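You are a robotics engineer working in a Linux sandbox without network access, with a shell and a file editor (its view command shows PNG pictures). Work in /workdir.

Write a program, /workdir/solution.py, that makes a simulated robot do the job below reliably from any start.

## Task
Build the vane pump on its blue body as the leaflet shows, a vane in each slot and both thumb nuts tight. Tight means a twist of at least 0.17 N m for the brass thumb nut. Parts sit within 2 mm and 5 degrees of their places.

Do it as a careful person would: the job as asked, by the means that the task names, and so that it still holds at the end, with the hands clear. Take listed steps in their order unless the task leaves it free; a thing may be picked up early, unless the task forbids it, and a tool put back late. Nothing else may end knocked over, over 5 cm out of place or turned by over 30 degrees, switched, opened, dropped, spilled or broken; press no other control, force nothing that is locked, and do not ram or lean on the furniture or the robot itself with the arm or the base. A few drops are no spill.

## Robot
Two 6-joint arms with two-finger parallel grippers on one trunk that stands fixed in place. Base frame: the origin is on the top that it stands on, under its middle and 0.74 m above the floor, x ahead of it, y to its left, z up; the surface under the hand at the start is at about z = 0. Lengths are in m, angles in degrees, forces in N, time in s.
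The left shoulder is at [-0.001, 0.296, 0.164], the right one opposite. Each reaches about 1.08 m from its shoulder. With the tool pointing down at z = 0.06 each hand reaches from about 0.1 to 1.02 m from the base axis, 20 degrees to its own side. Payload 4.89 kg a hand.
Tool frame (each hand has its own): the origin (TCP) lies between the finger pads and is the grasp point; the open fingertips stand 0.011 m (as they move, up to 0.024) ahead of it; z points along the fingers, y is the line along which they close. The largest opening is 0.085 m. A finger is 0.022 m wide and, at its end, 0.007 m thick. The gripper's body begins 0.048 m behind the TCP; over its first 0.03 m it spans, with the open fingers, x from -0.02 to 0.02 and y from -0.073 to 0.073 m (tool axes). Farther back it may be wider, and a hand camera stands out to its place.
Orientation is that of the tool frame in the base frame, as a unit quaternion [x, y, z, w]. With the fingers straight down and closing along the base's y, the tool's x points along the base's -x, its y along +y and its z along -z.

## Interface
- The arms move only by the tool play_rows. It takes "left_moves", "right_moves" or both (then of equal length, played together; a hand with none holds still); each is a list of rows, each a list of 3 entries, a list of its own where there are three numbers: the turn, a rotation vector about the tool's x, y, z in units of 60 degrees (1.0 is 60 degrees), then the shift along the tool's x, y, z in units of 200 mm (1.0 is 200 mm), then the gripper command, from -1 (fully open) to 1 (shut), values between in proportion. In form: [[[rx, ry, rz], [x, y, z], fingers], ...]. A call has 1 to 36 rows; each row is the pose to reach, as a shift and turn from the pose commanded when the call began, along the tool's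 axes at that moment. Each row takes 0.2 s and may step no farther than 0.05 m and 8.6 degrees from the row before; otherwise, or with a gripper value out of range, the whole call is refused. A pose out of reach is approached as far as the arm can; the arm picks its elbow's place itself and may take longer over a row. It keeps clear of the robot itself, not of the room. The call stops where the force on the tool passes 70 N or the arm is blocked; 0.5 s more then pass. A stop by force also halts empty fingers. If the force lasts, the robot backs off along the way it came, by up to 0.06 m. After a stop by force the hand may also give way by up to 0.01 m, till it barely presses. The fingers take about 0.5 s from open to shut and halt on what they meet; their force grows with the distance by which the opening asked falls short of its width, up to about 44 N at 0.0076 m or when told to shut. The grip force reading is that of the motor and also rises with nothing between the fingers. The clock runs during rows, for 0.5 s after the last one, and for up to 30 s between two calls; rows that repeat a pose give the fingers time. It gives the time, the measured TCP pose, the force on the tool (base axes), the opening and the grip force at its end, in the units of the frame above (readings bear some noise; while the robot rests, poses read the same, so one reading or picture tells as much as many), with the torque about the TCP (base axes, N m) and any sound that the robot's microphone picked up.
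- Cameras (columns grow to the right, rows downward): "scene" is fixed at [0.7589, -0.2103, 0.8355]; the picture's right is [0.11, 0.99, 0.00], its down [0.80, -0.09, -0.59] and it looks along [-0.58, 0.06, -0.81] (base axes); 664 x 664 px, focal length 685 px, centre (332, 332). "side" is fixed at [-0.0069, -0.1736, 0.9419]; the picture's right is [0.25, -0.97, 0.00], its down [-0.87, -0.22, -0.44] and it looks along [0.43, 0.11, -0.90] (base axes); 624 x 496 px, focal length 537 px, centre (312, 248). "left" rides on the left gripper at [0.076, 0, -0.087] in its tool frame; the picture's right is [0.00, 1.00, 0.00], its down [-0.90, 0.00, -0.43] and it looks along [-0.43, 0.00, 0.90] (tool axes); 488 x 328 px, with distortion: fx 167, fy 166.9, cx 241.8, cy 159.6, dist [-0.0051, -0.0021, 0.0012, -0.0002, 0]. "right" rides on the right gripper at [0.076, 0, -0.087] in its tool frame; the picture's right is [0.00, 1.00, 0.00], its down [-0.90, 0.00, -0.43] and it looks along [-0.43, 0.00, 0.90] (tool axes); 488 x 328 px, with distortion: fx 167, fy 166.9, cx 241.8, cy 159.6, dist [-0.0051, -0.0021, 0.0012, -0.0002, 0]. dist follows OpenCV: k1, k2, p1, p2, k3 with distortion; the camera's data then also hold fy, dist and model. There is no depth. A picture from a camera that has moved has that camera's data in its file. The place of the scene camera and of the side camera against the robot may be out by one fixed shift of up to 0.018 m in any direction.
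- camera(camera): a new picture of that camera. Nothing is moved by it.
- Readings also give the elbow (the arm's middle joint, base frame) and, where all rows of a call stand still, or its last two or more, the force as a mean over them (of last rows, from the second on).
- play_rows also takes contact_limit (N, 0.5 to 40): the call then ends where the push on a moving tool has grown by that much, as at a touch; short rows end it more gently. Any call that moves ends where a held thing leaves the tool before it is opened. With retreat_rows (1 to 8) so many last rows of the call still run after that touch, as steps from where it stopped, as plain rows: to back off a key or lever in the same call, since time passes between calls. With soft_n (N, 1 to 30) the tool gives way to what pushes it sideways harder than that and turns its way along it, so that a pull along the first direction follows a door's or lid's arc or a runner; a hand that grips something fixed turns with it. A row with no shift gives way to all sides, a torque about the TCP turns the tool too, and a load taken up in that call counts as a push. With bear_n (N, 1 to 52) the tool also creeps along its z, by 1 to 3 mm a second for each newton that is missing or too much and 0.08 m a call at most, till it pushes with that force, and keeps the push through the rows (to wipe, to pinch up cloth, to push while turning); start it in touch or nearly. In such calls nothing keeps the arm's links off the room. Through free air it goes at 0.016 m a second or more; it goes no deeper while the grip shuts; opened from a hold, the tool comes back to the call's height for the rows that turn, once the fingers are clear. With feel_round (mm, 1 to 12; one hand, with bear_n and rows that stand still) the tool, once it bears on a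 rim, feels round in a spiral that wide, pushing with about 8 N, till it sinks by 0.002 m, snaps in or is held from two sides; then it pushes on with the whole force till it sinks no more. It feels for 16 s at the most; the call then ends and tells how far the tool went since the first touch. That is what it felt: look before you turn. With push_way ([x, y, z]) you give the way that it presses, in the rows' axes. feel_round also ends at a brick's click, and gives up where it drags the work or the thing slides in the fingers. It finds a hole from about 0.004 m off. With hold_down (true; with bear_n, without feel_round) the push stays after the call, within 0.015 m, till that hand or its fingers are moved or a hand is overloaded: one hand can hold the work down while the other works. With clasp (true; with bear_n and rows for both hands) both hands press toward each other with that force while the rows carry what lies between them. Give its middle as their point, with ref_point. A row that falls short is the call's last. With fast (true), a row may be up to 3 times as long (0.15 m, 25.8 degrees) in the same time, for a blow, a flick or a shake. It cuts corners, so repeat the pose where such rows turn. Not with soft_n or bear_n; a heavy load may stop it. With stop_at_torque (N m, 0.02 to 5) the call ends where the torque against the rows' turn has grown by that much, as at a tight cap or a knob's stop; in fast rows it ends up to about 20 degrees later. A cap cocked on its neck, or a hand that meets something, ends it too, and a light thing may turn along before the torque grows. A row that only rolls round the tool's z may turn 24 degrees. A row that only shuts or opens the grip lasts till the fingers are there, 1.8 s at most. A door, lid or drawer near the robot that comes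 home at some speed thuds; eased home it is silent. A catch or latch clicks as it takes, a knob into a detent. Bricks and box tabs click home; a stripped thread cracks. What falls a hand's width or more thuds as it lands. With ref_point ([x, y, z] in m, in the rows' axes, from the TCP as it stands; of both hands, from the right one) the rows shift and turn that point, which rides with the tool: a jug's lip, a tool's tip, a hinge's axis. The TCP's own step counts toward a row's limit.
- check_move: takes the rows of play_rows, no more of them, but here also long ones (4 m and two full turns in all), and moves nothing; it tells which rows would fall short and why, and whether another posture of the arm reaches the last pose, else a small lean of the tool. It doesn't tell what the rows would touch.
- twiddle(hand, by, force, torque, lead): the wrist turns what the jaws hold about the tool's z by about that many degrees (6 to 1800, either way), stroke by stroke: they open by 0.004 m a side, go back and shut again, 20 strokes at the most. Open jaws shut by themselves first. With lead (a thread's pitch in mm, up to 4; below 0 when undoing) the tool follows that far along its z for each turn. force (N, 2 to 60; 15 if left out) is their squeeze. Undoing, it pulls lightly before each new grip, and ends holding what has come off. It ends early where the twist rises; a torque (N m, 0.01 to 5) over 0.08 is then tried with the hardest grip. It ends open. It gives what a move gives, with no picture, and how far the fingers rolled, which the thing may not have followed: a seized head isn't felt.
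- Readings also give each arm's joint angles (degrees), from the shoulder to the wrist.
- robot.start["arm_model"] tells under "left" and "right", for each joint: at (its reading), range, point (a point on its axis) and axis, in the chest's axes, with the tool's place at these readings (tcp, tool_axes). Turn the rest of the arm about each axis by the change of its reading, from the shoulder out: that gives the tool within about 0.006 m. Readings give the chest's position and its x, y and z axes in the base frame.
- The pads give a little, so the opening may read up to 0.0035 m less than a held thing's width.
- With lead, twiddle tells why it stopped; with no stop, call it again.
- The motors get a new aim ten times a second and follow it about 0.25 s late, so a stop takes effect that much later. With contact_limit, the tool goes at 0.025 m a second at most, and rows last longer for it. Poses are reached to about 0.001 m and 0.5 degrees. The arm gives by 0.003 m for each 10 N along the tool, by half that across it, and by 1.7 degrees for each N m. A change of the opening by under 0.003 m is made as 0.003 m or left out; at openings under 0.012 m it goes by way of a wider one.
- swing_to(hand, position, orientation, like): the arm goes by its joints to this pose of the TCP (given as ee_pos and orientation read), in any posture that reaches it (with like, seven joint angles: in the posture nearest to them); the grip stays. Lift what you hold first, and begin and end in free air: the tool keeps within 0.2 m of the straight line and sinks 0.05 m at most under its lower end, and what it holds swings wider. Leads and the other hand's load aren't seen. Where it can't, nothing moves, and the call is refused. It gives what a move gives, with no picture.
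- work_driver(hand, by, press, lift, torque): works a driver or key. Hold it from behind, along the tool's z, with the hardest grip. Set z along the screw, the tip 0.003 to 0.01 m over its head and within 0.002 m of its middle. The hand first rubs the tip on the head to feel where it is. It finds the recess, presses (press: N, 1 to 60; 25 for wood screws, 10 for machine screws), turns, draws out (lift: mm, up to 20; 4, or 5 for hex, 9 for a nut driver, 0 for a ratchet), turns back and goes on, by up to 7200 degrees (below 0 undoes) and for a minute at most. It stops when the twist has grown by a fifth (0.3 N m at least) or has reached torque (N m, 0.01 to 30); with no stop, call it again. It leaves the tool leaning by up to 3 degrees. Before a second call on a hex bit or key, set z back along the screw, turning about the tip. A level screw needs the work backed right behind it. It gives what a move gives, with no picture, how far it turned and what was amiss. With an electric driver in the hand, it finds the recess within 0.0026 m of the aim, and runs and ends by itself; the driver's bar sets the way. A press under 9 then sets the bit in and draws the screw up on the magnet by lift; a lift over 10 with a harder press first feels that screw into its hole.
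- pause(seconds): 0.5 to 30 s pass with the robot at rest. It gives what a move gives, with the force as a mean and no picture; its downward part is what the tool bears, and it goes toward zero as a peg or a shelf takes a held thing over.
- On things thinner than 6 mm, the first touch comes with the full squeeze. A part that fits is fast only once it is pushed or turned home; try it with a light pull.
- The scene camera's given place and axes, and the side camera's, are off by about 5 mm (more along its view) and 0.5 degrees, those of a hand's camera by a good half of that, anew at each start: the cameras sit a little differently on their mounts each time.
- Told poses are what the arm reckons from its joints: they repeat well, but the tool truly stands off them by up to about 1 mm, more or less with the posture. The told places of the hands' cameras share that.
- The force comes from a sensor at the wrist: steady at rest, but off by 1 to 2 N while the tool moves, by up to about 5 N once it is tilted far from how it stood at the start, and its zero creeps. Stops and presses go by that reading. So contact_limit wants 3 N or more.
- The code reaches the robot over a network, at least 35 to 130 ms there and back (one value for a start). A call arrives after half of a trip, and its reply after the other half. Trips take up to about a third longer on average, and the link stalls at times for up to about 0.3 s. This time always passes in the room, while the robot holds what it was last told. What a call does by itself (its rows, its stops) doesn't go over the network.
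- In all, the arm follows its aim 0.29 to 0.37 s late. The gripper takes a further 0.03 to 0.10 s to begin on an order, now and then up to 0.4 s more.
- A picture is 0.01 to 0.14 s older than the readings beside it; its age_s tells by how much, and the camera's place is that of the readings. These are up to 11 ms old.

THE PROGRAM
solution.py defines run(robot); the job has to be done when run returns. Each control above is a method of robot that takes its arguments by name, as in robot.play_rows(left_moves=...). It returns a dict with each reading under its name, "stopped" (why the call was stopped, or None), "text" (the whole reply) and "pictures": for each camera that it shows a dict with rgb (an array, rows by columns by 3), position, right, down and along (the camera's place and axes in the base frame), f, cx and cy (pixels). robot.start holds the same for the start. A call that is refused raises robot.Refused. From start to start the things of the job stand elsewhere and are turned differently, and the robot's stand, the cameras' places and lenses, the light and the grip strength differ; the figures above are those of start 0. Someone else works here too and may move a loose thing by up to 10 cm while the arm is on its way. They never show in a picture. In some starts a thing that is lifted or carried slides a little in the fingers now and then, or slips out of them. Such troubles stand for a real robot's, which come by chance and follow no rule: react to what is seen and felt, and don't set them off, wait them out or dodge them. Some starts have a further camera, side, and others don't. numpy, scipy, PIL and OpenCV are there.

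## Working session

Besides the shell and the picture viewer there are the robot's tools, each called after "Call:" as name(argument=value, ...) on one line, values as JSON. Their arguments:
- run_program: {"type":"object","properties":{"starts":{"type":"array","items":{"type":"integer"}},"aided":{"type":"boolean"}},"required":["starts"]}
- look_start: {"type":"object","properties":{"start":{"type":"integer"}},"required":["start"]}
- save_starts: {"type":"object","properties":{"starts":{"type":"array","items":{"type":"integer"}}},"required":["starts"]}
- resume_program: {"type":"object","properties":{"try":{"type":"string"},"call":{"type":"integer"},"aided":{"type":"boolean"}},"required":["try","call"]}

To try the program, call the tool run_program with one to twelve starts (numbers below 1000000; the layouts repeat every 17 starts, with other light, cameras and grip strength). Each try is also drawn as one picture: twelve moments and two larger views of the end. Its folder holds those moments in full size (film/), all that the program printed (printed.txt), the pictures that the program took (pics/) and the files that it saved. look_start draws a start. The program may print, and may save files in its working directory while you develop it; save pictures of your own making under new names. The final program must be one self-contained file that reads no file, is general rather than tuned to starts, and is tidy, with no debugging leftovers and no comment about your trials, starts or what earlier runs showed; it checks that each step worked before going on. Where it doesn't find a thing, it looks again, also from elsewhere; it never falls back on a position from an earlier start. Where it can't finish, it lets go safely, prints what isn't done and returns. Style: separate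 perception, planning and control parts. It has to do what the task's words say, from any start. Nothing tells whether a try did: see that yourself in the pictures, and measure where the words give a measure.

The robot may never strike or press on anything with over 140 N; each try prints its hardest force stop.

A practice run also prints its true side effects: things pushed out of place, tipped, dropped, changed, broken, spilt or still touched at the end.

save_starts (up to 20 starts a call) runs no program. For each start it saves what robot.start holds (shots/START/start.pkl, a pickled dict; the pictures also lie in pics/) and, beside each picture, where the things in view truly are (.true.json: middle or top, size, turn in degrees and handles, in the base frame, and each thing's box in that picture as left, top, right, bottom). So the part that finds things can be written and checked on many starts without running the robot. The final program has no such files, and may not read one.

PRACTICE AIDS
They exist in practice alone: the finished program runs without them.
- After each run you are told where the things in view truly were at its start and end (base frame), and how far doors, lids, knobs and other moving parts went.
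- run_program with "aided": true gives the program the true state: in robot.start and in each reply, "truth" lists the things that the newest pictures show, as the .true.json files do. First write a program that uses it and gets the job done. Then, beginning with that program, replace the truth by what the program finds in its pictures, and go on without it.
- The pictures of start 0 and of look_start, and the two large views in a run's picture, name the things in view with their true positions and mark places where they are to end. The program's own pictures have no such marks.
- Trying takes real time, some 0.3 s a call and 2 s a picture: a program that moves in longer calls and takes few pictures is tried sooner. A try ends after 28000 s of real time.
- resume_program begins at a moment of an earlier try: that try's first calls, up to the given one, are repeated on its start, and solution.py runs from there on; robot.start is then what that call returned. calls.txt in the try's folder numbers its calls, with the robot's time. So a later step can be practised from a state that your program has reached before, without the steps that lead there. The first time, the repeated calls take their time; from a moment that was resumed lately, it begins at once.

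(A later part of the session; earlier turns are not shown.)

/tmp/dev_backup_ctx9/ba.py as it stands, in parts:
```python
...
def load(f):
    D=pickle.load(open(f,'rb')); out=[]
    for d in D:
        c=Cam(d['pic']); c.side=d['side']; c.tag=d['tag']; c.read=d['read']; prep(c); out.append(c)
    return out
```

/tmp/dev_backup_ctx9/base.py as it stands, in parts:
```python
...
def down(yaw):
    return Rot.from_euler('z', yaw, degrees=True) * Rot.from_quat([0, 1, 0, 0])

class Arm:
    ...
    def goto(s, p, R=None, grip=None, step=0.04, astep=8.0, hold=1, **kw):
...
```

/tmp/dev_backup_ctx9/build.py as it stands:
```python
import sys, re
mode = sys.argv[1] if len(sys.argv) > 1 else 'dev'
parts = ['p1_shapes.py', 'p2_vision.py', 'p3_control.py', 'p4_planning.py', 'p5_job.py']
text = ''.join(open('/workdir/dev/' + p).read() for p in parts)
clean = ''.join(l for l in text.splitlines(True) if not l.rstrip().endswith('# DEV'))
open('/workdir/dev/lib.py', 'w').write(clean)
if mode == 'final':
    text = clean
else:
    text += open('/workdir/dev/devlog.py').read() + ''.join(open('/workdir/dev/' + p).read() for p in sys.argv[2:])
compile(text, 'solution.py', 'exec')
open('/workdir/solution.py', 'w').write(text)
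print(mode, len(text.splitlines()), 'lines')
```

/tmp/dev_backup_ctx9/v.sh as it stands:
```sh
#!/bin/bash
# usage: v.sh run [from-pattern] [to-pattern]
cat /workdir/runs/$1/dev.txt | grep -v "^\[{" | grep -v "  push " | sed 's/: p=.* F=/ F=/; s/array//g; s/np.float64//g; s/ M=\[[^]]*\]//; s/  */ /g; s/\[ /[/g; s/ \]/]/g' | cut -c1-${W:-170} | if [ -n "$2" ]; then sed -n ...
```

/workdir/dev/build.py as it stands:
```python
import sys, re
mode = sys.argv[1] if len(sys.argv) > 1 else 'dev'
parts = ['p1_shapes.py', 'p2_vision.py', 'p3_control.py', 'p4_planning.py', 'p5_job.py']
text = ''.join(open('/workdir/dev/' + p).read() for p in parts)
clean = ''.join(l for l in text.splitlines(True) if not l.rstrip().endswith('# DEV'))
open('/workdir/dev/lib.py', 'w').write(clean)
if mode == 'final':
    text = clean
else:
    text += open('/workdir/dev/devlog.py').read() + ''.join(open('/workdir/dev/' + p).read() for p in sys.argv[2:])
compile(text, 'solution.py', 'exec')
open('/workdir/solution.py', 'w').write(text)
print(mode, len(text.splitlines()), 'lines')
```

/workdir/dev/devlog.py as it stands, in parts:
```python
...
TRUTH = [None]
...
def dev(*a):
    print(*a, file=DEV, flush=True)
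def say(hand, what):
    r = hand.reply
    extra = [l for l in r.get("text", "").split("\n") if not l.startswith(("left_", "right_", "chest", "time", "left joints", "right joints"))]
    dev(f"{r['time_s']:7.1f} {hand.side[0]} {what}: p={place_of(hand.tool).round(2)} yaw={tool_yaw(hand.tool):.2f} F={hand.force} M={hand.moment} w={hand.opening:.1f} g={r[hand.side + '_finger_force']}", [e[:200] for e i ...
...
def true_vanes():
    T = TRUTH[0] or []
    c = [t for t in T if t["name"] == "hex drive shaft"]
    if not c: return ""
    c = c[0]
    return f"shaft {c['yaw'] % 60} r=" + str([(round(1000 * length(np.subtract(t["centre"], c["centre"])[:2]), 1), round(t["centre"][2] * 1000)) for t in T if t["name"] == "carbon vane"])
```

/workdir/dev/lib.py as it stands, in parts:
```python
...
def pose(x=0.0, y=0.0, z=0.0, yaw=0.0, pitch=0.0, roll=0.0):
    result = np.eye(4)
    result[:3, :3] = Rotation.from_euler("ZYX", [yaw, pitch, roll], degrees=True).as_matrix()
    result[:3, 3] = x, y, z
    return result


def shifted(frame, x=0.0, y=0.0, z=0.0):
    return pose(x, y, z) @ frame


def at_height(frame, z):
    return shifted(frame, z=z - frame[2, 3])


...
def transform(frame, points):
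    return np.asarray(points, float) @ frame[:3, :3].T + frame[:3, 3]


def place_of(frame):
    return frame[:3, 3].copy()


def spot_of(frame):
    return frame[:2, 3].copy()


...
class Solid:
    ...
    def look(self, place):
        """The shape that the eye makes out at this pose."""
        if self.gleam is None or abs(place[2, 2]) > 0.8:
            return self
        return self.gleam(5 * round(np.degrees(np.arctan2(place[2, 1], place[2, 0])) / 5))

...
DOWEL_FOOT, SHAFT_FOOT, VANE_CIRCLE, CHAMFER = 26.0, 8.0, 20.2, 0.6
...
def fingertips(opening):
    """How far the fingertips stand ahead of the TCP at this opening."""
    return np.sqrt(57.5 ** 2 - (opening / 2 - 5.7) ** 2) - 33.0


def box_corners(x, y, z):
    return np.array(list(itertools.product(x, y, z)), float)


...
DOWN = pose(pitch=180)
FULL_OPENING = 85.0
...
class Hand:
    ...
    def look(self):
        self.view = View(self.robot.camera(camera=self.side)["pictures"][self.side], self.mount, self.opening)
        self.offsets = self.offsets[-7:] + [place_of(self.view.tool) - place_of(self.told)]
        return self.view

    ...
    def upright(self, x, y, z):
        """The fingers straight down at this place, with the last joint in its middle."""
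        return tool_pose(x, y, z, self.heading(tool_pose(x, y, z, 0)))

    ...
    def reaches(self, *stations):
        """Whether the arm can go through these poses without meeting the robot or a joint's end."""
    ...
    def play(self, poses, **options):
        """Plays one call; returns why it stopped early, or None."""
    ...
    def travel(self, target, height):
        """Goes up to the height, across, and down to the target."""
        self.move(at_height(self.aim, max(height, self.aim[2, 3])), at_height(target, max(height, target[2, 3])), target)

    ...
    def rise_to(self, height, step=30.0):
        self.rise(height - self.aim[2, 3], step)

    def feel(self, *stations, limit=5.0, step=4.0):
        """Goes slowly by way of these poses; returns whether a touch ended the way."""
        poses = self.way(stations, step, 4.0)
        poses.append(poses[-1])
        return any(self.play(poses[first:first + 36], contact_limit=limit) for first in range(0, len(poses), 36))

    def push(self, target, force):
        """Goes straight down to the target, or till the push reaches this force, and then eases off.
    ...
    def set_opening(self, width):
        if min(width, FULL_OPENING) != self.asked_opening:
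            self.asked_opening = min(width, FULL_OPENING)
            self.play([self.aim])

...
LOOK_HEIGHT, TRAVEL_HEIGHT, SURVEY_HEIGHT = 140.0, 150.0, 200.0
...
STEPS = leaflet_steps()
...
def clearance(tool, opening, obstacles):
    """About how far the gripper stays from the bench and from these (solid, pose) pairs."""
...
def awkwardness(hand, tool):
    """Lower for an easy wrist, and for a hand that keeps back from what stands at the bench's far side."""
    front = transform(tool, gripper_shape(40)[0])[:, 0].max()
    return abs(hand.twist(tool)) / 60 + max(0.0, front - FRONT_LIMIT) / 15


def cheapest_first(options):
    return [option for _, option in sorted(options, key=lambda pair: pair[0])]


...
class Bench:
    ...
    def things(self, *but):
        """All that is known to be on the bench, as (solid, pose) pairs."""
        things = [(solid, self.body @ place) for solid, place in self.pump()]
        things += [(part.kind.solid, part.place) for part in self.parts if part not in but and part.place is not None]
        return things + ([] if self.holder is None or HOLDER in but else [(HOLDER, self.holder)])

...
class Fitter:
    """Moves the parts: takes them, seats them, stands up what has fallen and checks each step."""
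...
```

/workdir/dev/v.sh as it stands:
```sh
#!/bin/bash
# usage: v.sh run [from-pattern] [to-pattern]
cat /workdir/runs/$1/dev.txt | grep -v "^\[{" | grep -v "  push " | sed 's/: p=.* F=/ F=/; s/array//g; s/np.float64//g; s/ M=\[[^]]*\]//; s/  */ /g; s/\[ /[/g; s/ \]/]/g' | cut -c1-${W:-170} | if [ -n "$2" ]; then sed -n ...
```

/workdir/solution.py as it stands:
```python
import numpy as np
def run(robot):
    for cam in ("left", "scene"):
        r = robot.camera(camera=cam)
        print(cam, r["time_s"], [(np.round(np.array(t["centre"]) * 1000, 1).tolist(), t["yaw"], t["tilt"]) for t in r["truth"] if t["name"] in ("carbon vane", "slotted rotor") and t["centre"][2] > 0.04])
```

```bash
cd /workdir/dev && cat > e11.py <<'EOF'


def corner_tools(hand, start, end, obstacles):
    options = []
    for yaw, side in itertools.product(range(0, 360, 15), (1, -1)):
        for ahead in (1, -1):
            turn = pose(yaw=yaw, pitch=8 * ahead, roll=10 * side) @ DOWN
            corners = box_corners((-11, 11), (-7, 7), (fingertips(0),))
            corner = corners[np.argmin(transform(turn, corners)[:, 2])]
            tools = [pose(*spot) @ turn @ pose(*-corner) for spot in (start, end)]
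            if all(map(hand.may_reach, tools)):
                gap = min(clearance(shifted(tool, z=5), 0, obstacles) for tool in tools)
                if gap > 1.5:
                    options.append((awkwardness(hand, tools[0]) + max(0.0, 4 - gap), tools))
    dev("options", len(options))
    return next(tools for tools in cheapest_first(options)[:40] if hand.reaches(at_height(tools[0], TRAVEL_HEIGHT), *tools))


def _bed(self):
    bench, hand = self.bench, self.hand
    hand.travel(hand.upright(*spot_of(bench.body), 150), 150)
    hand.look(); dev("before", true_vanes())
    for n, r0, force in TESTS:
        seat = bench.body @ STEPS[5 + n].seat
        start, end = (transform(seat, (r - VANE_CIRCLE, 0, 26)) for r in (r0, 20))
        first, last = corner_tools(hand, start, end, bench.things())
        hand.set_opening(0)
        hand.travel(at_height(first, LOOK_HEIGHT + 4), LOOK_HEIGHT + 4)
        hand.feel(shifted(first, z=4), limit=5)
        proud = hand.push(shifted(first, z=-3), force) - 3
        say(hand, f"on top {proud:.2f}")
        pressing = shifted(hand.aim, z=-1.0)
        hand.play([pressing] * 3)
        say(hand, "pressing")
        for share in (0.25, 0.5, 0.75, 1.0):
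            hand.feel(shifted(pressing, *(share * (end - start))), limit=12, step=2)
            say(hand, f"dragged {(place_of(hand.tool) - place_of(first)).round(2)}")
            hand.look(); dev("   ", true_vanes(), [t["tilt"] for t in TRUTH[0] if t["name"] == "carbon vane"])
        hand.rise_to(LOOK_HEIGHT + 4)
        hand.set_opening(FULL_OPENING)
        hand.look(); dev("after", n, true_vanes(), [(t["yaw"], t["tilt"]) for t in TRUTH[0] if t["name"] == "carbon vane"])
Fitter.bed_vanes = _bed
TESTS = [(1, 30, 2.5), (0, 27, 2.5), (2, 30, 2.5)]
EOF
python build.py dev e10a.py e11.py
```

```text
dev 2346 lines
```

Call:
resume_program(try="037_start53", call=876, aided=true)

```text
start 53: the program ran to its end; ended at 1624 s after 118 calls; force stops 0; side effects: none; picture: runs/040_start53/film.png
truly, at the start (base frame, m): pump dowel middle [0.259, 0.056, 0.029], turned 176.0 degrees; pump dowel middle [0.253, -0.039, 0.029], turned 176.0 degrees; hex drive shaft middle [0.256, 0.008, 0.053], turned -94.0 degrees; slotted rotor middle [0.243, 0.382, 0.013], turned -116.0 degrees; carbon vane middle [0.173, 0.062, 0.018], turned -94.0 degrees; carbon vane middle [0.17, 0.014, 0.018], turned -94.0 degrees; carbon vane middle [0.167, -0.034, 0.018], turned -94.0 degrees; carbon vane middle [0.211, 0.06, 0.018], turned -94.0 degrees; carbon vane middle [0.208, 0.012, 0.018], turned -94.0 degrees; carbon vane middle [0.205, -0.036, 0.018], turned -94.0 degrees; black cam ring middle [0.057, 0.161, 0.013], turned 45.0 degrees; pump cover middle [0.395, 0.309, 0.013], turned -149.0 degrees; brass thumb nut middle [0.383, 0.195, 0.011], turned -46.0 degrees; brass thumb nut middle [0.434, -0.053, 0.011], turned -8.0 degrees; vane holder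 middle [0.216, 0.011, 0.007], turned -94.0 degrees; vane pump leaflet middle [0.61, 0.197, 0.133], turned -84.0 degrees
truly, at the end (base frame, m): pump dowel middle [0.253, 0.129, 0.05], turned 175.0 degrees; pump dowel middle [0.333, 0.17, 0.05], turned -180.0 degrees; hex drive shaft middle [0.29, 0.155, 0.056], turned -90.0 degrees; slotted rotor middle [0.289, 0.155, 0.053], turned -90.0 degrees; carbon vane middle [0.306, 0.165, 0.053], turned -150.0 degrees; carbon vane middle [0.29, 0.175, 0.053], turned -90.0 degrees; carbon vane middle [0.273, 0.165, 0.053], turned 150.0 degrees; carbon vane middle [0.272, 0.145, 0.053], turned -150.0 degrees; carbon vane middle [0.29, 0.136, 0.053], turned -90.0 degrees; carbon vane middle [0.306, 0.146, 0.053], turned -29.0 degrees; black cam ring middle [0.293, 0.155, 0.053], turned -90.0 degrees; pump cover middle [0.395, 0.309, 0.013], turned -149.0 degrees; brass thumb nut middle [0.383, 0.195, 0.011], turned -46.0 degrees; brass thumb nut middle [0.434, -0.053, 0.011], turned -8.0 degrees; vane holder middle [0.216, 0.011, 0.007], turned -94.0 degrees; vane pump leaflet middle [0.61, 0.197, 0.133], turned -84.0 degrees
fitted
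```

```bash
cd /workdir/dev && W=260 ./v.sh 040_start53 | head -60
```

```text
cal [289.29 154.5 0.] [-89.97 0. 0.] 0.5743184414301814
cal [289.48 155.72 0.] [-90.18 0. 0.] 0.58785726179181
before shaft 30.0 r=[(20.6, 53), (20.0, 53), (19.7, 53), (20.6, 53), (22.0, 53), (25.6, 53)]
options 22
 1564.6 r on top -1.75 F=[0. 0.3 0.9] w=0.0 g=25.2 
 1565.9 r pressing F=[0.3 0.2 2.] w=0.0 g=25.7 
 1567.2 r dragged [-1.17 0.54 -1.55] F=[1. 0. 2.6] w=0.0 g=26.4 
 shaft 30.0 r=[(20.6, 53), (20.0, 53), (19.7, 53), (20.6, 53), (22.0, 53), (24.2, 53)] [0, 0, 0, 180, 0, 0]
 1568.8 r dragged [-3.52 2.24 -1.45] F=[1.7 -2.8 7.] w=0.0 g=26.2 
 shaft 30.0 r=[(20.6, 53), (20.0, 53), (19.7, 53), (20.6, 53), (22.0, 53), (21.5, 53)] [0, 0, 0, 180, 0, 1]
 1570.1 r dragged [-5.82 3.18 -1.56] F=[3. -0.6 4.1] w=0.0 g=25.6 
 shaft 30.0 r=[(20.6, 53), (20.0, 53), (19.7, 53), (20.6, 53), (22.0, 53), (19.7, 53)] [0, 0, 0, 180, 0, 0]
 1571.5 r dragged [-7.29 4.59 -1.71] F=[3.8 -1.8 4.3] w=0.0 g=25.6 
 shaft 30.0 r=[(19.7, 53), (20.0, 53), (19.7, 53), (20.6, 53), (22.0, 53), (18.4, 53)] [0, 0, 0, 180, 0, 0]
after 1 shaft 30.0 r=[(19.7, 53), (20.0, 53), (19.7, 53), (20.6, 53), (22.0, 53), (18.4, 53)] [(-150.0, 0), (-90.0, 0), (150.0, 0), (-150.0, 180), (-90.0, 0), (-29.0, 0)]
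options 6
 1588.8 r on top -1.39 F=[-0.4 -1.1 0.4] w=0.0 g=25.7 
 1590.1 r pressing F=[-0.4 -1.6 3.3] w=0.0 g=25.8 
 1591.2 r dragged [0.44 1.52 -1.19] F=[0. -3.1 3.4] w=0.0 g=25.5 
 shaft 30.0 r=[(19.7, 53), (20.0, 53), (19.7, 53), (20.6, 53), (21.0, 53), (18.4, 53)] [0, 0, 0, 180, 0, 0]
 1592.4 r dragged [0.32 2.92 -1.51] F=[0.2 -3.6 4.2] w=0.0 g=25.5 
 shaft 30.0 r=[(19.7, 53), (20.0, 53), (19.7, 53), (20.6, 53), (19.0, 53), (18.4, 53)] [0, 0, 0, 180, 0, 0]
 1593.6 r dragged [0.36 4.55 -1.69] F=[-0.8 -4.5 5.] w=0.0 g=26.1 
 shaft 30.0 r=[(19.7, 53), (20.0, 53), (19.7, 53), (20.6, 53), (19.0, 53), (18.4, 53)] [0, 0, 0, 180, 0, 0]
 1594.8 r dragged [0.24 6.37 -1.29] F=[-1.7 -4.8 5.9] w=0.0 g=26.4 
 shaft 30.0 r=[(19.7, 53), (20.0, 53), (19.7, 53), (20.6, 53), (19.0, 53), (18.4, 53)] [0, 0, 0, 180, 0, 0]
after 0 shaft 30.0 r=[(19.7, 53), (20.0, 53), (19.7, 53), (20.6, 53), (19.0, 53), (18.4, 53)] [(-150.0, 0), (-90.0, 0), (150.0, 0), (-150.0, 180), (-90.0, 0), (-29.0, 0)]
options 6
 1611.9 r on top -1.76 F=[0.7 -1.1 0.] w=0.0 g=23.2 
 1613.2 r pressing F=[0.4 -1.5 2.7] w=0.0 g=23.2 
 1614.5 r dragged [-1.03 -0.77 -1.76] F=[3.1 -0.6 3.1] w=0.0 g=23.1 
 shaft 30.0 r=[(19.7, 53), (20.0, 53), (19.7, 53), (20.6, 53), (19.0, 53), (18.4, 53)] [0, 0, 0, 180, 0, 0]
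 1615.9 r dragged [-3.23 -2.28 -1.64] F=[3.5 0.8 3.7] w=0.0 g=23.5 
 shaft 30.0 r=[(18.9, 53), (20.0, 53), (19.7, 53), (20.6, 53), (19.0, 53), (18.4, 53)] [0, 0, 0, 180, 0, 0]
 1617.3 r dragged [-5.72 -3.49 -1.56] F=[3.3 0.1 3.7] w=0.0 g=23.1 
 shaft 30.0 r=[(18.9, 53), (20.0, 53), (19.7, 53), (20.6, 53), (19.0, 53), (18.4, 53)] [1, 0, 0, 180, 0, 0]
 1618.7 r dragged [-7.63 -4.87 -1.62] F=[3.3 1.1 5.] w=0.0 g=23.8 
 shaft 30.0 r=[(18.9, 53), (20.0, 53), (19.7, 53), (20.6, 53), (19.0, 53), (18.4, 53)] [0, 0, 0, 180, 0, 0]
after 2 shaft 30.0 r=[(18.9, 53), (20.0, 53), (19.7, 53), (20.6, 53), (19.0, 53), (18.4, 53)] [(-150.0, 0), (-90.0, 0), (150.0, 0), (-150.0, 180), (-90.0, 0), (-29.0, 0)]
```

```bash
cd /workdir && ls; ls runs | head -20; ls runs/001*/ runs/002*/ runs/003*/ | head -60; find . /tmp -maxdepth 2 -iname "*leaf*" 2>/dev/null | head
```

```text
dev
pics
runs
shots
solution.py
start0
002_start0
003_start0
004_start0
005_start0
006_start0
007_start0
008_start0
009_start0
010_start0
011_start0
012_start0
013_start0
014_start0
015_start0
016_start0
017_start0
018_start0
018_start3
019_start1
019_start2
runs/002_start0/:
calls.txt
film
film.png
pics
printed.txt
solution.py

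runs/003_start0/:
calls.txt
data.pkl
film
film.png
pics
printed.txt
solution.pyls: cannot access 'runs/001*/': No such file or directory
```

```bash
cd /workdir && ls pics | head -50; ls runs/002_start0/pics runs/003_start0/pics | head -70; ls /tmp/*.png | head -80 | tr '\n' ' '
```

```text
a.png
b.png
nut0.png
nut1.png
scenes.png
wedge.png
runs/002_start0/pics:
000_left.json
000_left.png
000_right.json
000_right.png
000_scene.json
000_scene.png
000_side.json
000_side.png
002_left.json
002_left.png
007_left.json
007_left.png
011_left.json
011_left.png
016_left.json
016_left.png
021_left.json
021_left.png
026_left.json
026_left.png
031_left.json
031_left.png
035_left.json
035_left.png
040_left.json
040_left.png
043_left.json
043_left.png
045_left.json
045_left.png
047_left.json
047_left.png
050_left.json
050_left.png
052_left.json
052_left.png

runs/003_start0/pics:
000_left.json
000_left.png
000_right.json
000_right.png
000_scene.json
000_scene.png
000_side.json
000_side.png
003_left.json
003_left.png
006_left.json
006_left.png
008_left.json
008_left.png
010_left.json
010_left.png
013_left.json
013_left.png
015_left.json
015_left.png
017_left.json
017_left.png
020_left.json
020_left.png
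022_left.json
022_left.png
024_left.json
024_left.png
027_left.json
027_left.png
029_left.json
/tmp/a.png /tmp/b.png /tmp/m0.png /tmp/m12.png /tmp/m6.png 
```

```bash
cd /workdir && python - <<'EOF'
import cv2,glob,numpy as np
fs=sorted(glob.glob('runs/002_start0/pics/0[0-9][0-9]_left.png'))[1:13]
ims=[cv2.resize(cv2.imread(f),(366,246)) for f in fs]
while len(ims)%4: ims.append(ims[0]*0)
cv2.imwrite('/tmp/a.png',np.vstack([np.hstack(ims[i:i+4]) for i in range(0,len(ims),4)]))
print(fs)
EOF
```

```text
['runs/002_start0/pics/002_left.png', 'runs/002_start0/pics/007_left.png', 'runs/002_start0/pics/011_left.png', 'runs/002_start0/pics/016_left.png', 'runs/002_start0/pics/021_left.png', 'runs/002_start0/pics/026_left.png', 'runs/002_start0/pics/031_left.png', 'runs/002_start0/pics/035_left.png', 'runs/002_start0/pics/040_left.png', 'runs/002_start0/pics/043_left.png', 'runs/002_start0/pics/045_left.png', 'runs/002_start0/pics/047_left.png']
```

View /tmp/a.png

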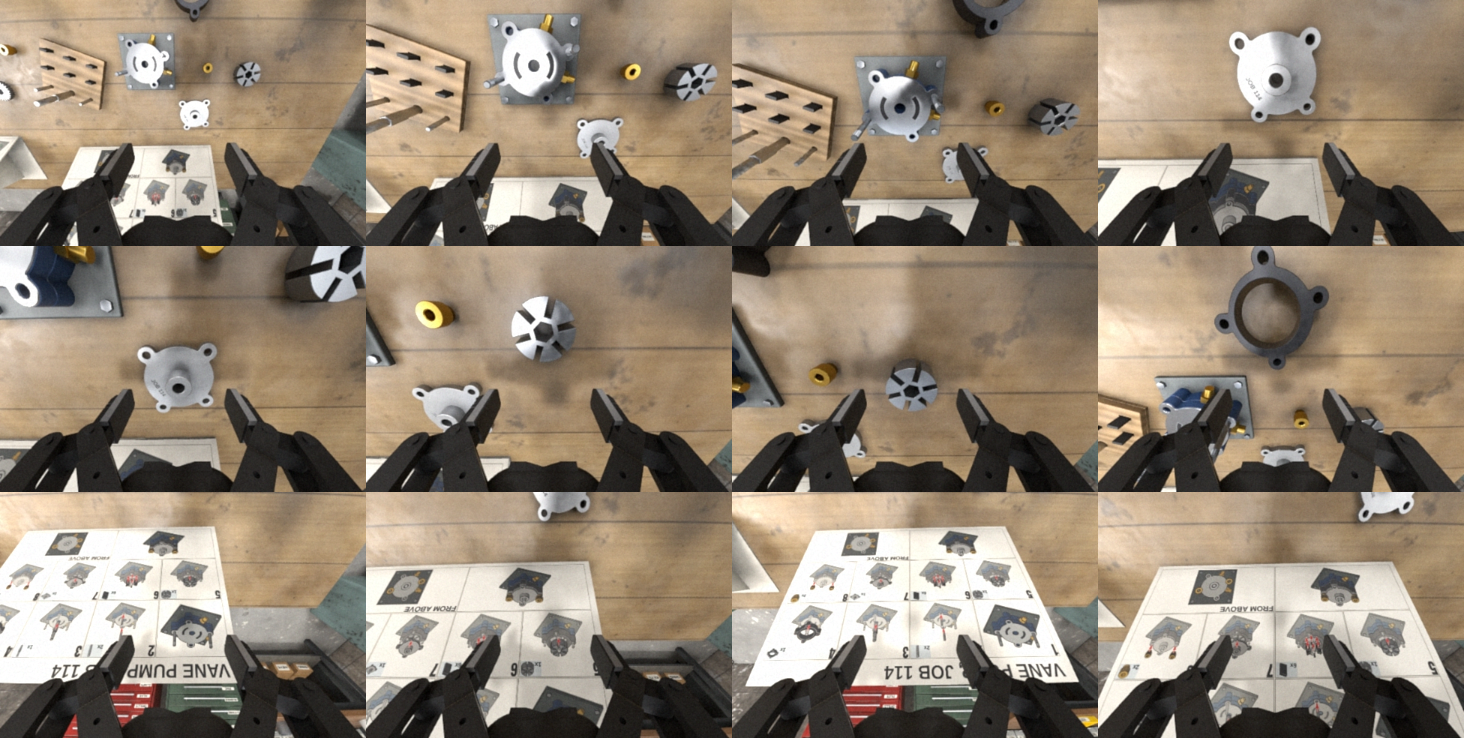

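```bash
cd /workdir && python - <<'EOF'
import cv2,glob,numpy as np,json
ims=[cv2.resize(cv2.imread(f'runs/002_start0/pics/{n}_left.png')[::-1,::-1],None,fx=1.5,fy=1.5,interpolation=cv2.INTER_CUBIC) for n in ('050','052')]
cv2.imwrite('/tmp/a.png',np.hstack(ims))
for n in ('047','050','052'): print(json.load(open(f'runs/002_start0/pics/{n}_left.json')))
EOF
cat runs/002_start0/solution.py | head -80; grep -h -A12 leaflet shots/0/pics/000_scene.true.json | head -40
```

```text
{'position': [0.4657, -0.0797, 0.2411], 'right': [0.0008, 1.0, 0.0016], 'down': [0.8006, -0.0016, 0.5991], 'along': [0.5991, 0.0008, -0.8006], 'f': 167.0, 'cx': 241.8, 'cy': 159.6, 'fy': 166.9, 'dist': [-0.0051, -0.0021, 0.0012, -0.0002, 0], 'model': 'radial', 'age_s': 0.04}
{'position': [0.516, -0.2094, 0.3411], 'right': [-0.0003, 1.0, -0.0047], 'down': [0.8021, 0.0031, 0.5973], 'along': [0.5973, -0.0035, -0.8019], 'f': 167.0, 'cx': 241.8, 'cy': 159.6, 'fy': 166.9, 'dist': [-0.0051, -0.0021, 0.0012, -0.0002, 0], 'model': 'radial', 'age_s': 0.045}
{'position': [0.4663, -0.2093, 0.2415], 'right': [-0.0016, 1.0, 0.0023], 'down': [0.7999, -0.0001, 0.6002], 'along': [0.6002, 0.0029, -0.7999], 'f': 167.0, 'cx': 241.8, 'cy': 159.6, 'fy': 166.9, 'dist': [-0.0051, -0.0021, 0.0012, -0.0002, 0], 'model': 'radial', 'age_s': 0.027}
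import numpy as np, pickle, time
from scipy.spatial.transform import Rotation as Rot

def down(yaw):
    return Rot.from_euler('z', yaw, degrees=True) * Rot.from_quat([0, 1, 0, 0])

class Arm:
    def __init__(s, robot, side, st):
        s.robot, s.side, s.st = robot, side, st
        s.grip = -1.0
    @property
    def pos(s): return np.array(s.st['r'][s.side + '_ee_pos'])
    @property
    def rot(s): return Rot.from_quat(s.st['r'][s.side + '_orientation'])
    def play(s, rows, **kw):
        r = s.robot.play_rows(**{s.side + '_moves': rows}, **kw)
        s.st['r'] = r
        return r
    def goto(s, p, R=None, grip=None, step=0.04, astep=8.0, hold=1, **kw):
        if grip is not None: s.grip = grip
        while True:
            R0, p0 = s.rot, s.pos
            Rt = R if R is not None else R0
            d = R0.inv().apply(np.array(p) - p0)
            rv = np.degrees((R0.inv() * Rt).as_rotvec())
            n = int(max(1, np.ceil(np.linalg.norm(d) / step), np.ceil(np.linalg.norm(rv) / astep)))
            m = min(n, 36 - hold)
            rows = [[list(rv * (i + 1) / n / 60), list(d * (i + 1) / n / 0.2), s.grip] for i in range(m)]
            rows += [rows[-1]] * hold
            r = s.play(rows, **kw)
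            if m == n or r['stopped']: return r
    def look(s):
        r = s.robot.camera(camera=s.side)
        return r
def cam_pose(point, normal_dir, dist):
    # tool pose such that the camera looks along normal_dir at point from dist, picture right = +y
    a = np.array(normal_dir, float); a /= np.linalg.norm(a)
    r = np.array([0, 1., 0]); r -= a * (a @ r); r /= np.linalg.norm(r)
    d = np.cross(a, r)
    Cw = np.c_[r, d, a]
    Ct = np.c_[[0, 1, 0], [-0.9018, 0, -0.4321], [-0.4321, 0, 0.9018]]
    R = Cw @ Ct.T
    c = np.array(point) - a * dist
    return c - R @ np.array([0.076, 0, -0.087]), Rot.from_matrix(R)

def run(robot):
    st = {'r': robot.start}
    L = Arm(robot, 'left', st); Rr = Arm(robot, 'right', st)
    print(robot.start.get('truth'))
    t = time.time()
    r = L.goto([0.36, 0.03, 0.25], down(0))
    print(r['text']); print(r.keys(), list(r['pictures']), time.time() - t)
    print(r.get('truth'))
    r = L.look(); print(r['text']); print(r.keys(), list(r['pictures']), time.time() - t)
    for p, yaw in [([0.36, -0.03, 0.13], 0), ([0.31, -0.03, 0.11], 0), ([0.48, 0.07, 0.06], 0), ([0.42, 0.07, 0.05], 0), ([0.37, 0.19, 0.05], 0), ([0.31, 0.19, 0.05], 0), ([0.22, 0.06, 0.07], 0)]:
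        q = L.pos; 
        L.goto([q[0], q[1], 0.14]); L.goto([p[0], p[1], 0.14], down(yaw)); r = L.goto(p, down(yaw)); print(p, L.pos, r['stopped']); L.look()
    q = L.pos
    L.goto([q[0], q[1], 0.25]); L.goto([0.4, 0.0, 0.3])
    # leaflet
    for y in (0.05, -0.08, -0.21):
        for z in (0.19, 0.09):
            x = 0.535 + z * 0.5
            p, R = cam_pose([x, y, z], [0.6, 0, -0.8], 0.19)
            r = L.goto(p, R); print(p, L.pos, r['stopped']); L.look()
{"time_s": 0.0, "things": [{"name": "pump dowel", "centre": [0.374, -0.204, 0.029], "size": [0.008, 0.008, 0.048], "yaw": 159.0, "tilt": 0, "foot_top_z": [0.005, 0.053], "box": [305, 452, 313, 471]}, {"name": "pump dowel", "centre": [0.34, -0.293, 0.029], "size": [0.008, 0.008, 0.048], "yaw": 159.0, "tilt": 0, "foot_top_z": [0.005, 0.053], "box": [233, 435, 243, 454]}, {"name": "hex drive shaft", "centre": [0.357, -0.248, 0.053], "size": [0.015, 0.017, 0.096], "yaw": -111.0, "tilt": 0, "foot_top_z": [0.005, 0.101], "box": [264, 424, 280, 465]}, {"name": "slotted rotor", "centre": [0.313, 0.189, 0.013], "size": [0.054, 0.053, 0.026], "yaw": 164.0, "tilt": 0, "foot_top_z": [0.0, 0.026], "box": [567, 379, 608, 419]}, {"name": "carbon vane", "centre": [0.294, -0.173, 0.018], "size": [0.015, 0.005, 0.026], "yaw": -111.0, "tilt": 0, "foot_top_z": [0.005, 0.031], "box": [321, 403, 333, 415]}, {"name": "carbon vane", "centre": [0.277, -0.218, 0.018], "size": [0.015, 0.005, 0.026], "yaw": -111.0, "tilt": 0, "foot_top_z": [0.005, 0.031], "box": [287, 395, 299, 407]}, {"name": "carbon vane", "centre": [0.26, -0.263, 0.018], "size": [0.015, 0.005, 0.026], "yaw": -111.0, "tilt": 0, "foot_top_z": [0.005, 0.031], "box": [254, 388, 266, 399]}, {"name": "carbon vane", "centre": [0.329, -0.187, 0.018], "size": [0.015, 0.005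, 0.026], "yaw": -111.0, "tilt": 0, "foot_top_z": [0.005, 0.031], "box": [314, 427, 325, 439]}, {"name": "carbon vane", "centre": [0.312, -0.231, 0.018], "size": [0.015, 0.005, 0.026], "yaw": -111.0, "tilt": 0, "foot_top_z": [0.005, 0.031], "box": [279, 419, 291, 431]}, {"name": "carbon vane", "centre": [0.295, -0.276, 0.018], "size": [0.015, 0.005, 0.026], "yaw": -111.0, "tilt": 0, "foot_top_z": [0.005, 0.031], "box": [245, 411, 257, 423]}, {"name": "black cam ring", "centre": [0.153, 0.052, 0.013], "size": [0.105, 0.099, 0.026], "yaw": 166.0, "tilt": 0, "foot_top_z": [0.0, 0.026], "box": [432, 284, 501, 351]}, {"name": "pump cover", "centre": [0.419, 0.072, 0.013], "size": [0.105, 0.099, 0.025], "yaw": 28.0, "tilt": 0, "foot_top_z": [0.0, 0.025], "box": [485, 454, 565, 524]}, {"name": "brass thumb nut", "centre": [0.299, 0.094, 0.011], "size": [0.022, 0.021, 0.021], "yaw": -134.0, "tilt": 0, "foot_top_z": [0.0, 0.021], "box": [511, 388, 529, 407]}, {"name": "brass thumb nut", "centre": [0.256, -0.362, 0.011], "size": [0.022, 0.021, 0.021], "yaw": -28.0, "tilt": 0, "foot_top_z": [0.0, 0.021], "box": [179, 391, 197, 410]}, {"name": "vane pump leaflet", "centre": [0.628, -0.084, 0.133], "size": [0.42, 0.193, 0.265], "yaw": -89.0, "tilt": 0, "foot_top_z": [0.0, 0.265], "box": [227, 563, 664, 664]}, {"name": "bright steel gear", "centre": [0.35, -0.44, 0.006], "size": [0.052, 0.052, 0.012], "yaw": -91.0, "tilt": 0, "foot_top_z": [0.0, 0.012], "box": [106, 451, 148, 491]}]}
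```

View /tmp/a.png

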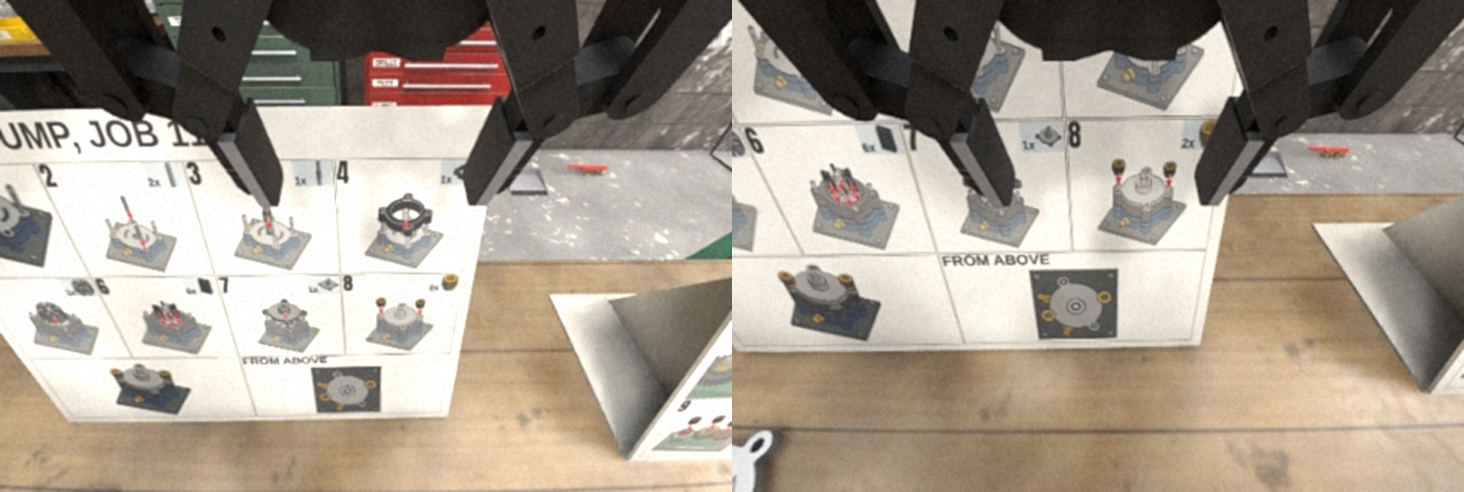

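```bash
cd /workdir && python - <<'EOF'
src=open('runs/002_start0/solution.py').read()
src=src[:src.index('def run(robot)')]
src+='''
def run(robot):
    st = {'r': robot.start}
    L = Arm(robot, 'left', st)
    L.goto([0.42, 0.0, 0.3], down(0))
    n = np.array([0.894, 0, -0.447])
    for y, z, dy in ((-0.036, 0.132, 0), (-0.036, 0.132, 0.003), (-0.036, 0.135, -0.002), (-0.136, 0.132, 0), (-0.136, 0.135, 0.003)):
        a = np.radians(9.0)
        zt = Rot.from_euler('y', -a).apply(n)
        yt = np.array([0, 1., 0])
        R = np.c_[np.cross(yt, zt), yt, zt]
        cam = np.array([0.535 + z / 2, y + dy, z]) - n * 0.108
        p = cam - R @ np.array([0.076, 0, -0.087])
        L.goto(p - n * 0.03, Rot.from_matrix(R))
        r = L.goto(p, Rot.from_matrix(R), step=0.004, contact_limit=4)
        print(p, L.pos, r['stopped']); L.look()
    L.goto([0.42, 0.0, 0.3], down(0))
'''
open('solution.py','w').write(src)
EOF
```

```text
(no output)
```

Call:
run_program(starts=[0], aided=true)

```text
start 0: the program ran to its end; ended at 26 s after 17 calls; force stops 0; side effects: none; picture: runs/041_start0/film.png
truly, at the start (base frame, m): pump dowel middle [0.374, -0.204, 0.029], turned 159.0 degrees; pump dowel middle [0.34, -0.293, 0.029], turned 159.0 degrees; hex drive shaft middle [0.357, -0.248, 0.053], turned -111.0 degrees; slotted rotor middle [0.313, 0.189, 0.013], turned 164.0 degrees; carbon vane middle [0.294, -0.173, 0.018], turned -111.0 degrees; carbon vane middle [0.277, -0.218, 0.018], turned -111.0 degrees; carbon vane middle [0.26, -0.263, 0.018], turned -111.0 degrees; carbon vane middle [0.329, -0.187, 0.018], turned -111.0 degrees; carbon vane middle [0.312, -0.231, 0.018], turned -111.0 degrees; carbon vane middle [0.295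, -0.276, 0.018], turned -111.0 degrees; black cam ring middle [0.153, 0.052, 0.013], turned 166.0 degrees; pump cover middle [0.419, 0.072, 0.013], turned 28.0 degrees; brass thumb nut middle [0.299, 0.094, 0.011], turned -134.0 degrees; brass thumb nut middle [0.256, -0.362, 0.011], turned -28.0 degrees; vane pump leaflet middle [0.628, -0.084, 0.133], turned -89.0 degrees; bright steel gear middle [0.35, -0.44, 0.006], turned -91.0 degrees
truly, at the end (base frame, m): pump dowel middle [0.374, -0.204, 0.029], turned 159.0 degrees; pump dowel middle [0.34, -0.293, 0.029], turned 159.0 degrees; hex drive shaft middle [0.357, -0.248, 0.053], turned -111.0 degrees; slotted rotor middle [0.313, 0.189, 0.013], turned 164.0 degrees; carbon vane middle [0.294, -0.173, 0.018], turned -111.0 degrees; carbon vane middle [0.277, -0.218, 0.018], turned -111.0 degrees; carbon vane middle [0.26, -0.263, 0.018], turned -111.0 degrees; carbon vane middle [0.329, -0.187, 0.018], turned -111.0 degrees; carbon vane middle [0.312, -0.231, 0.018], turned -111.0 degrees; carbon vane middle [0.295, -0.276, 0.018], turned -111.0 degrees; black cam ring middle [0.153, 0.052, 0.013], turned 166.0 degrees; pump cover middle [0.419, 0.072, 0.013], turned 28.0 degrees; brass thumb nut middle [0.299, 0.094, 0.011], turned -134.0 degrees; brass thumb nut middle [0.256, -0.362, 0.011], turned -28.0 degrees; vane pump leaflet middle [0.628, -0.084, 0.133], turned -89.0 degrees; bright steel gear middle [0.35, -0.44, 0.006], turned -91.0 degrees
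[ 0.61027697 -0.036       0.22645484] [ 0.61   -0.0362  0.2262] None
[ 0.61027697 -0.033       0.22645484] [ 0.6103 -0.0336  0.2268] None
[ 0.61177697 -0.038       0.22945484] [ 0.6121 -0.0386  0.2293] None
[ 0.61027697 -0.136       0.22645484] [ 0.6108 -0.1361  0.2264] None
[ 0.61177697 -0.133       0.22945484] [ 0.6111 -0.1336  0.2292] None
```

```bash
cd /workdir && cat > /tmp/leaf.py <<'EOF'
import cv2,glob,numpy as np,json
fs=sorted(glob.glob('runs/041_start0/pics/0[0-9][0-9]_left.png'))[1:]
outs=[]
for f,y0 in zip(fs,(-0.036,)*3+(-0.136,)*2):
    c=json.load(open(f[:-3]+'json')); im=cv2.imread(f)
    s=np.linspace(-0.04,0.04,720)
    U,V=np.meshgrid(s,s)
    up=np.array([0.447,0,0.894])
    P=np.array([0.601,y0,0.132])+U[...,None]*np.array([0,-1,0])-V[...,None]*up-np.array(c['position'])
    X,Y,Z=(P@np.array(c[k]) for k in('right','down','along'))
    outs.append(cv2.remap(im,(X/Z*c['f']+c['cx']).astype('f4'),(Y/Z*c['fy']+c['cy']).astype('f4'),cv2.INTER_CUBIC))
cv2.imwrite('/tmp/a.png',np.hstack([outs[0],outs[3]]))
print(fs)
EOF
python /tmp/leaf.py
```

```text
['runs/041_start0/pics/005_left.png', 'runs/041_start0/pics/008_left.png', 'runs/041_start0/pics/012_left.png', 'runs/041_start0/pics/016_left.png', 'runs/041_start0/pics/019_left.png']
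```

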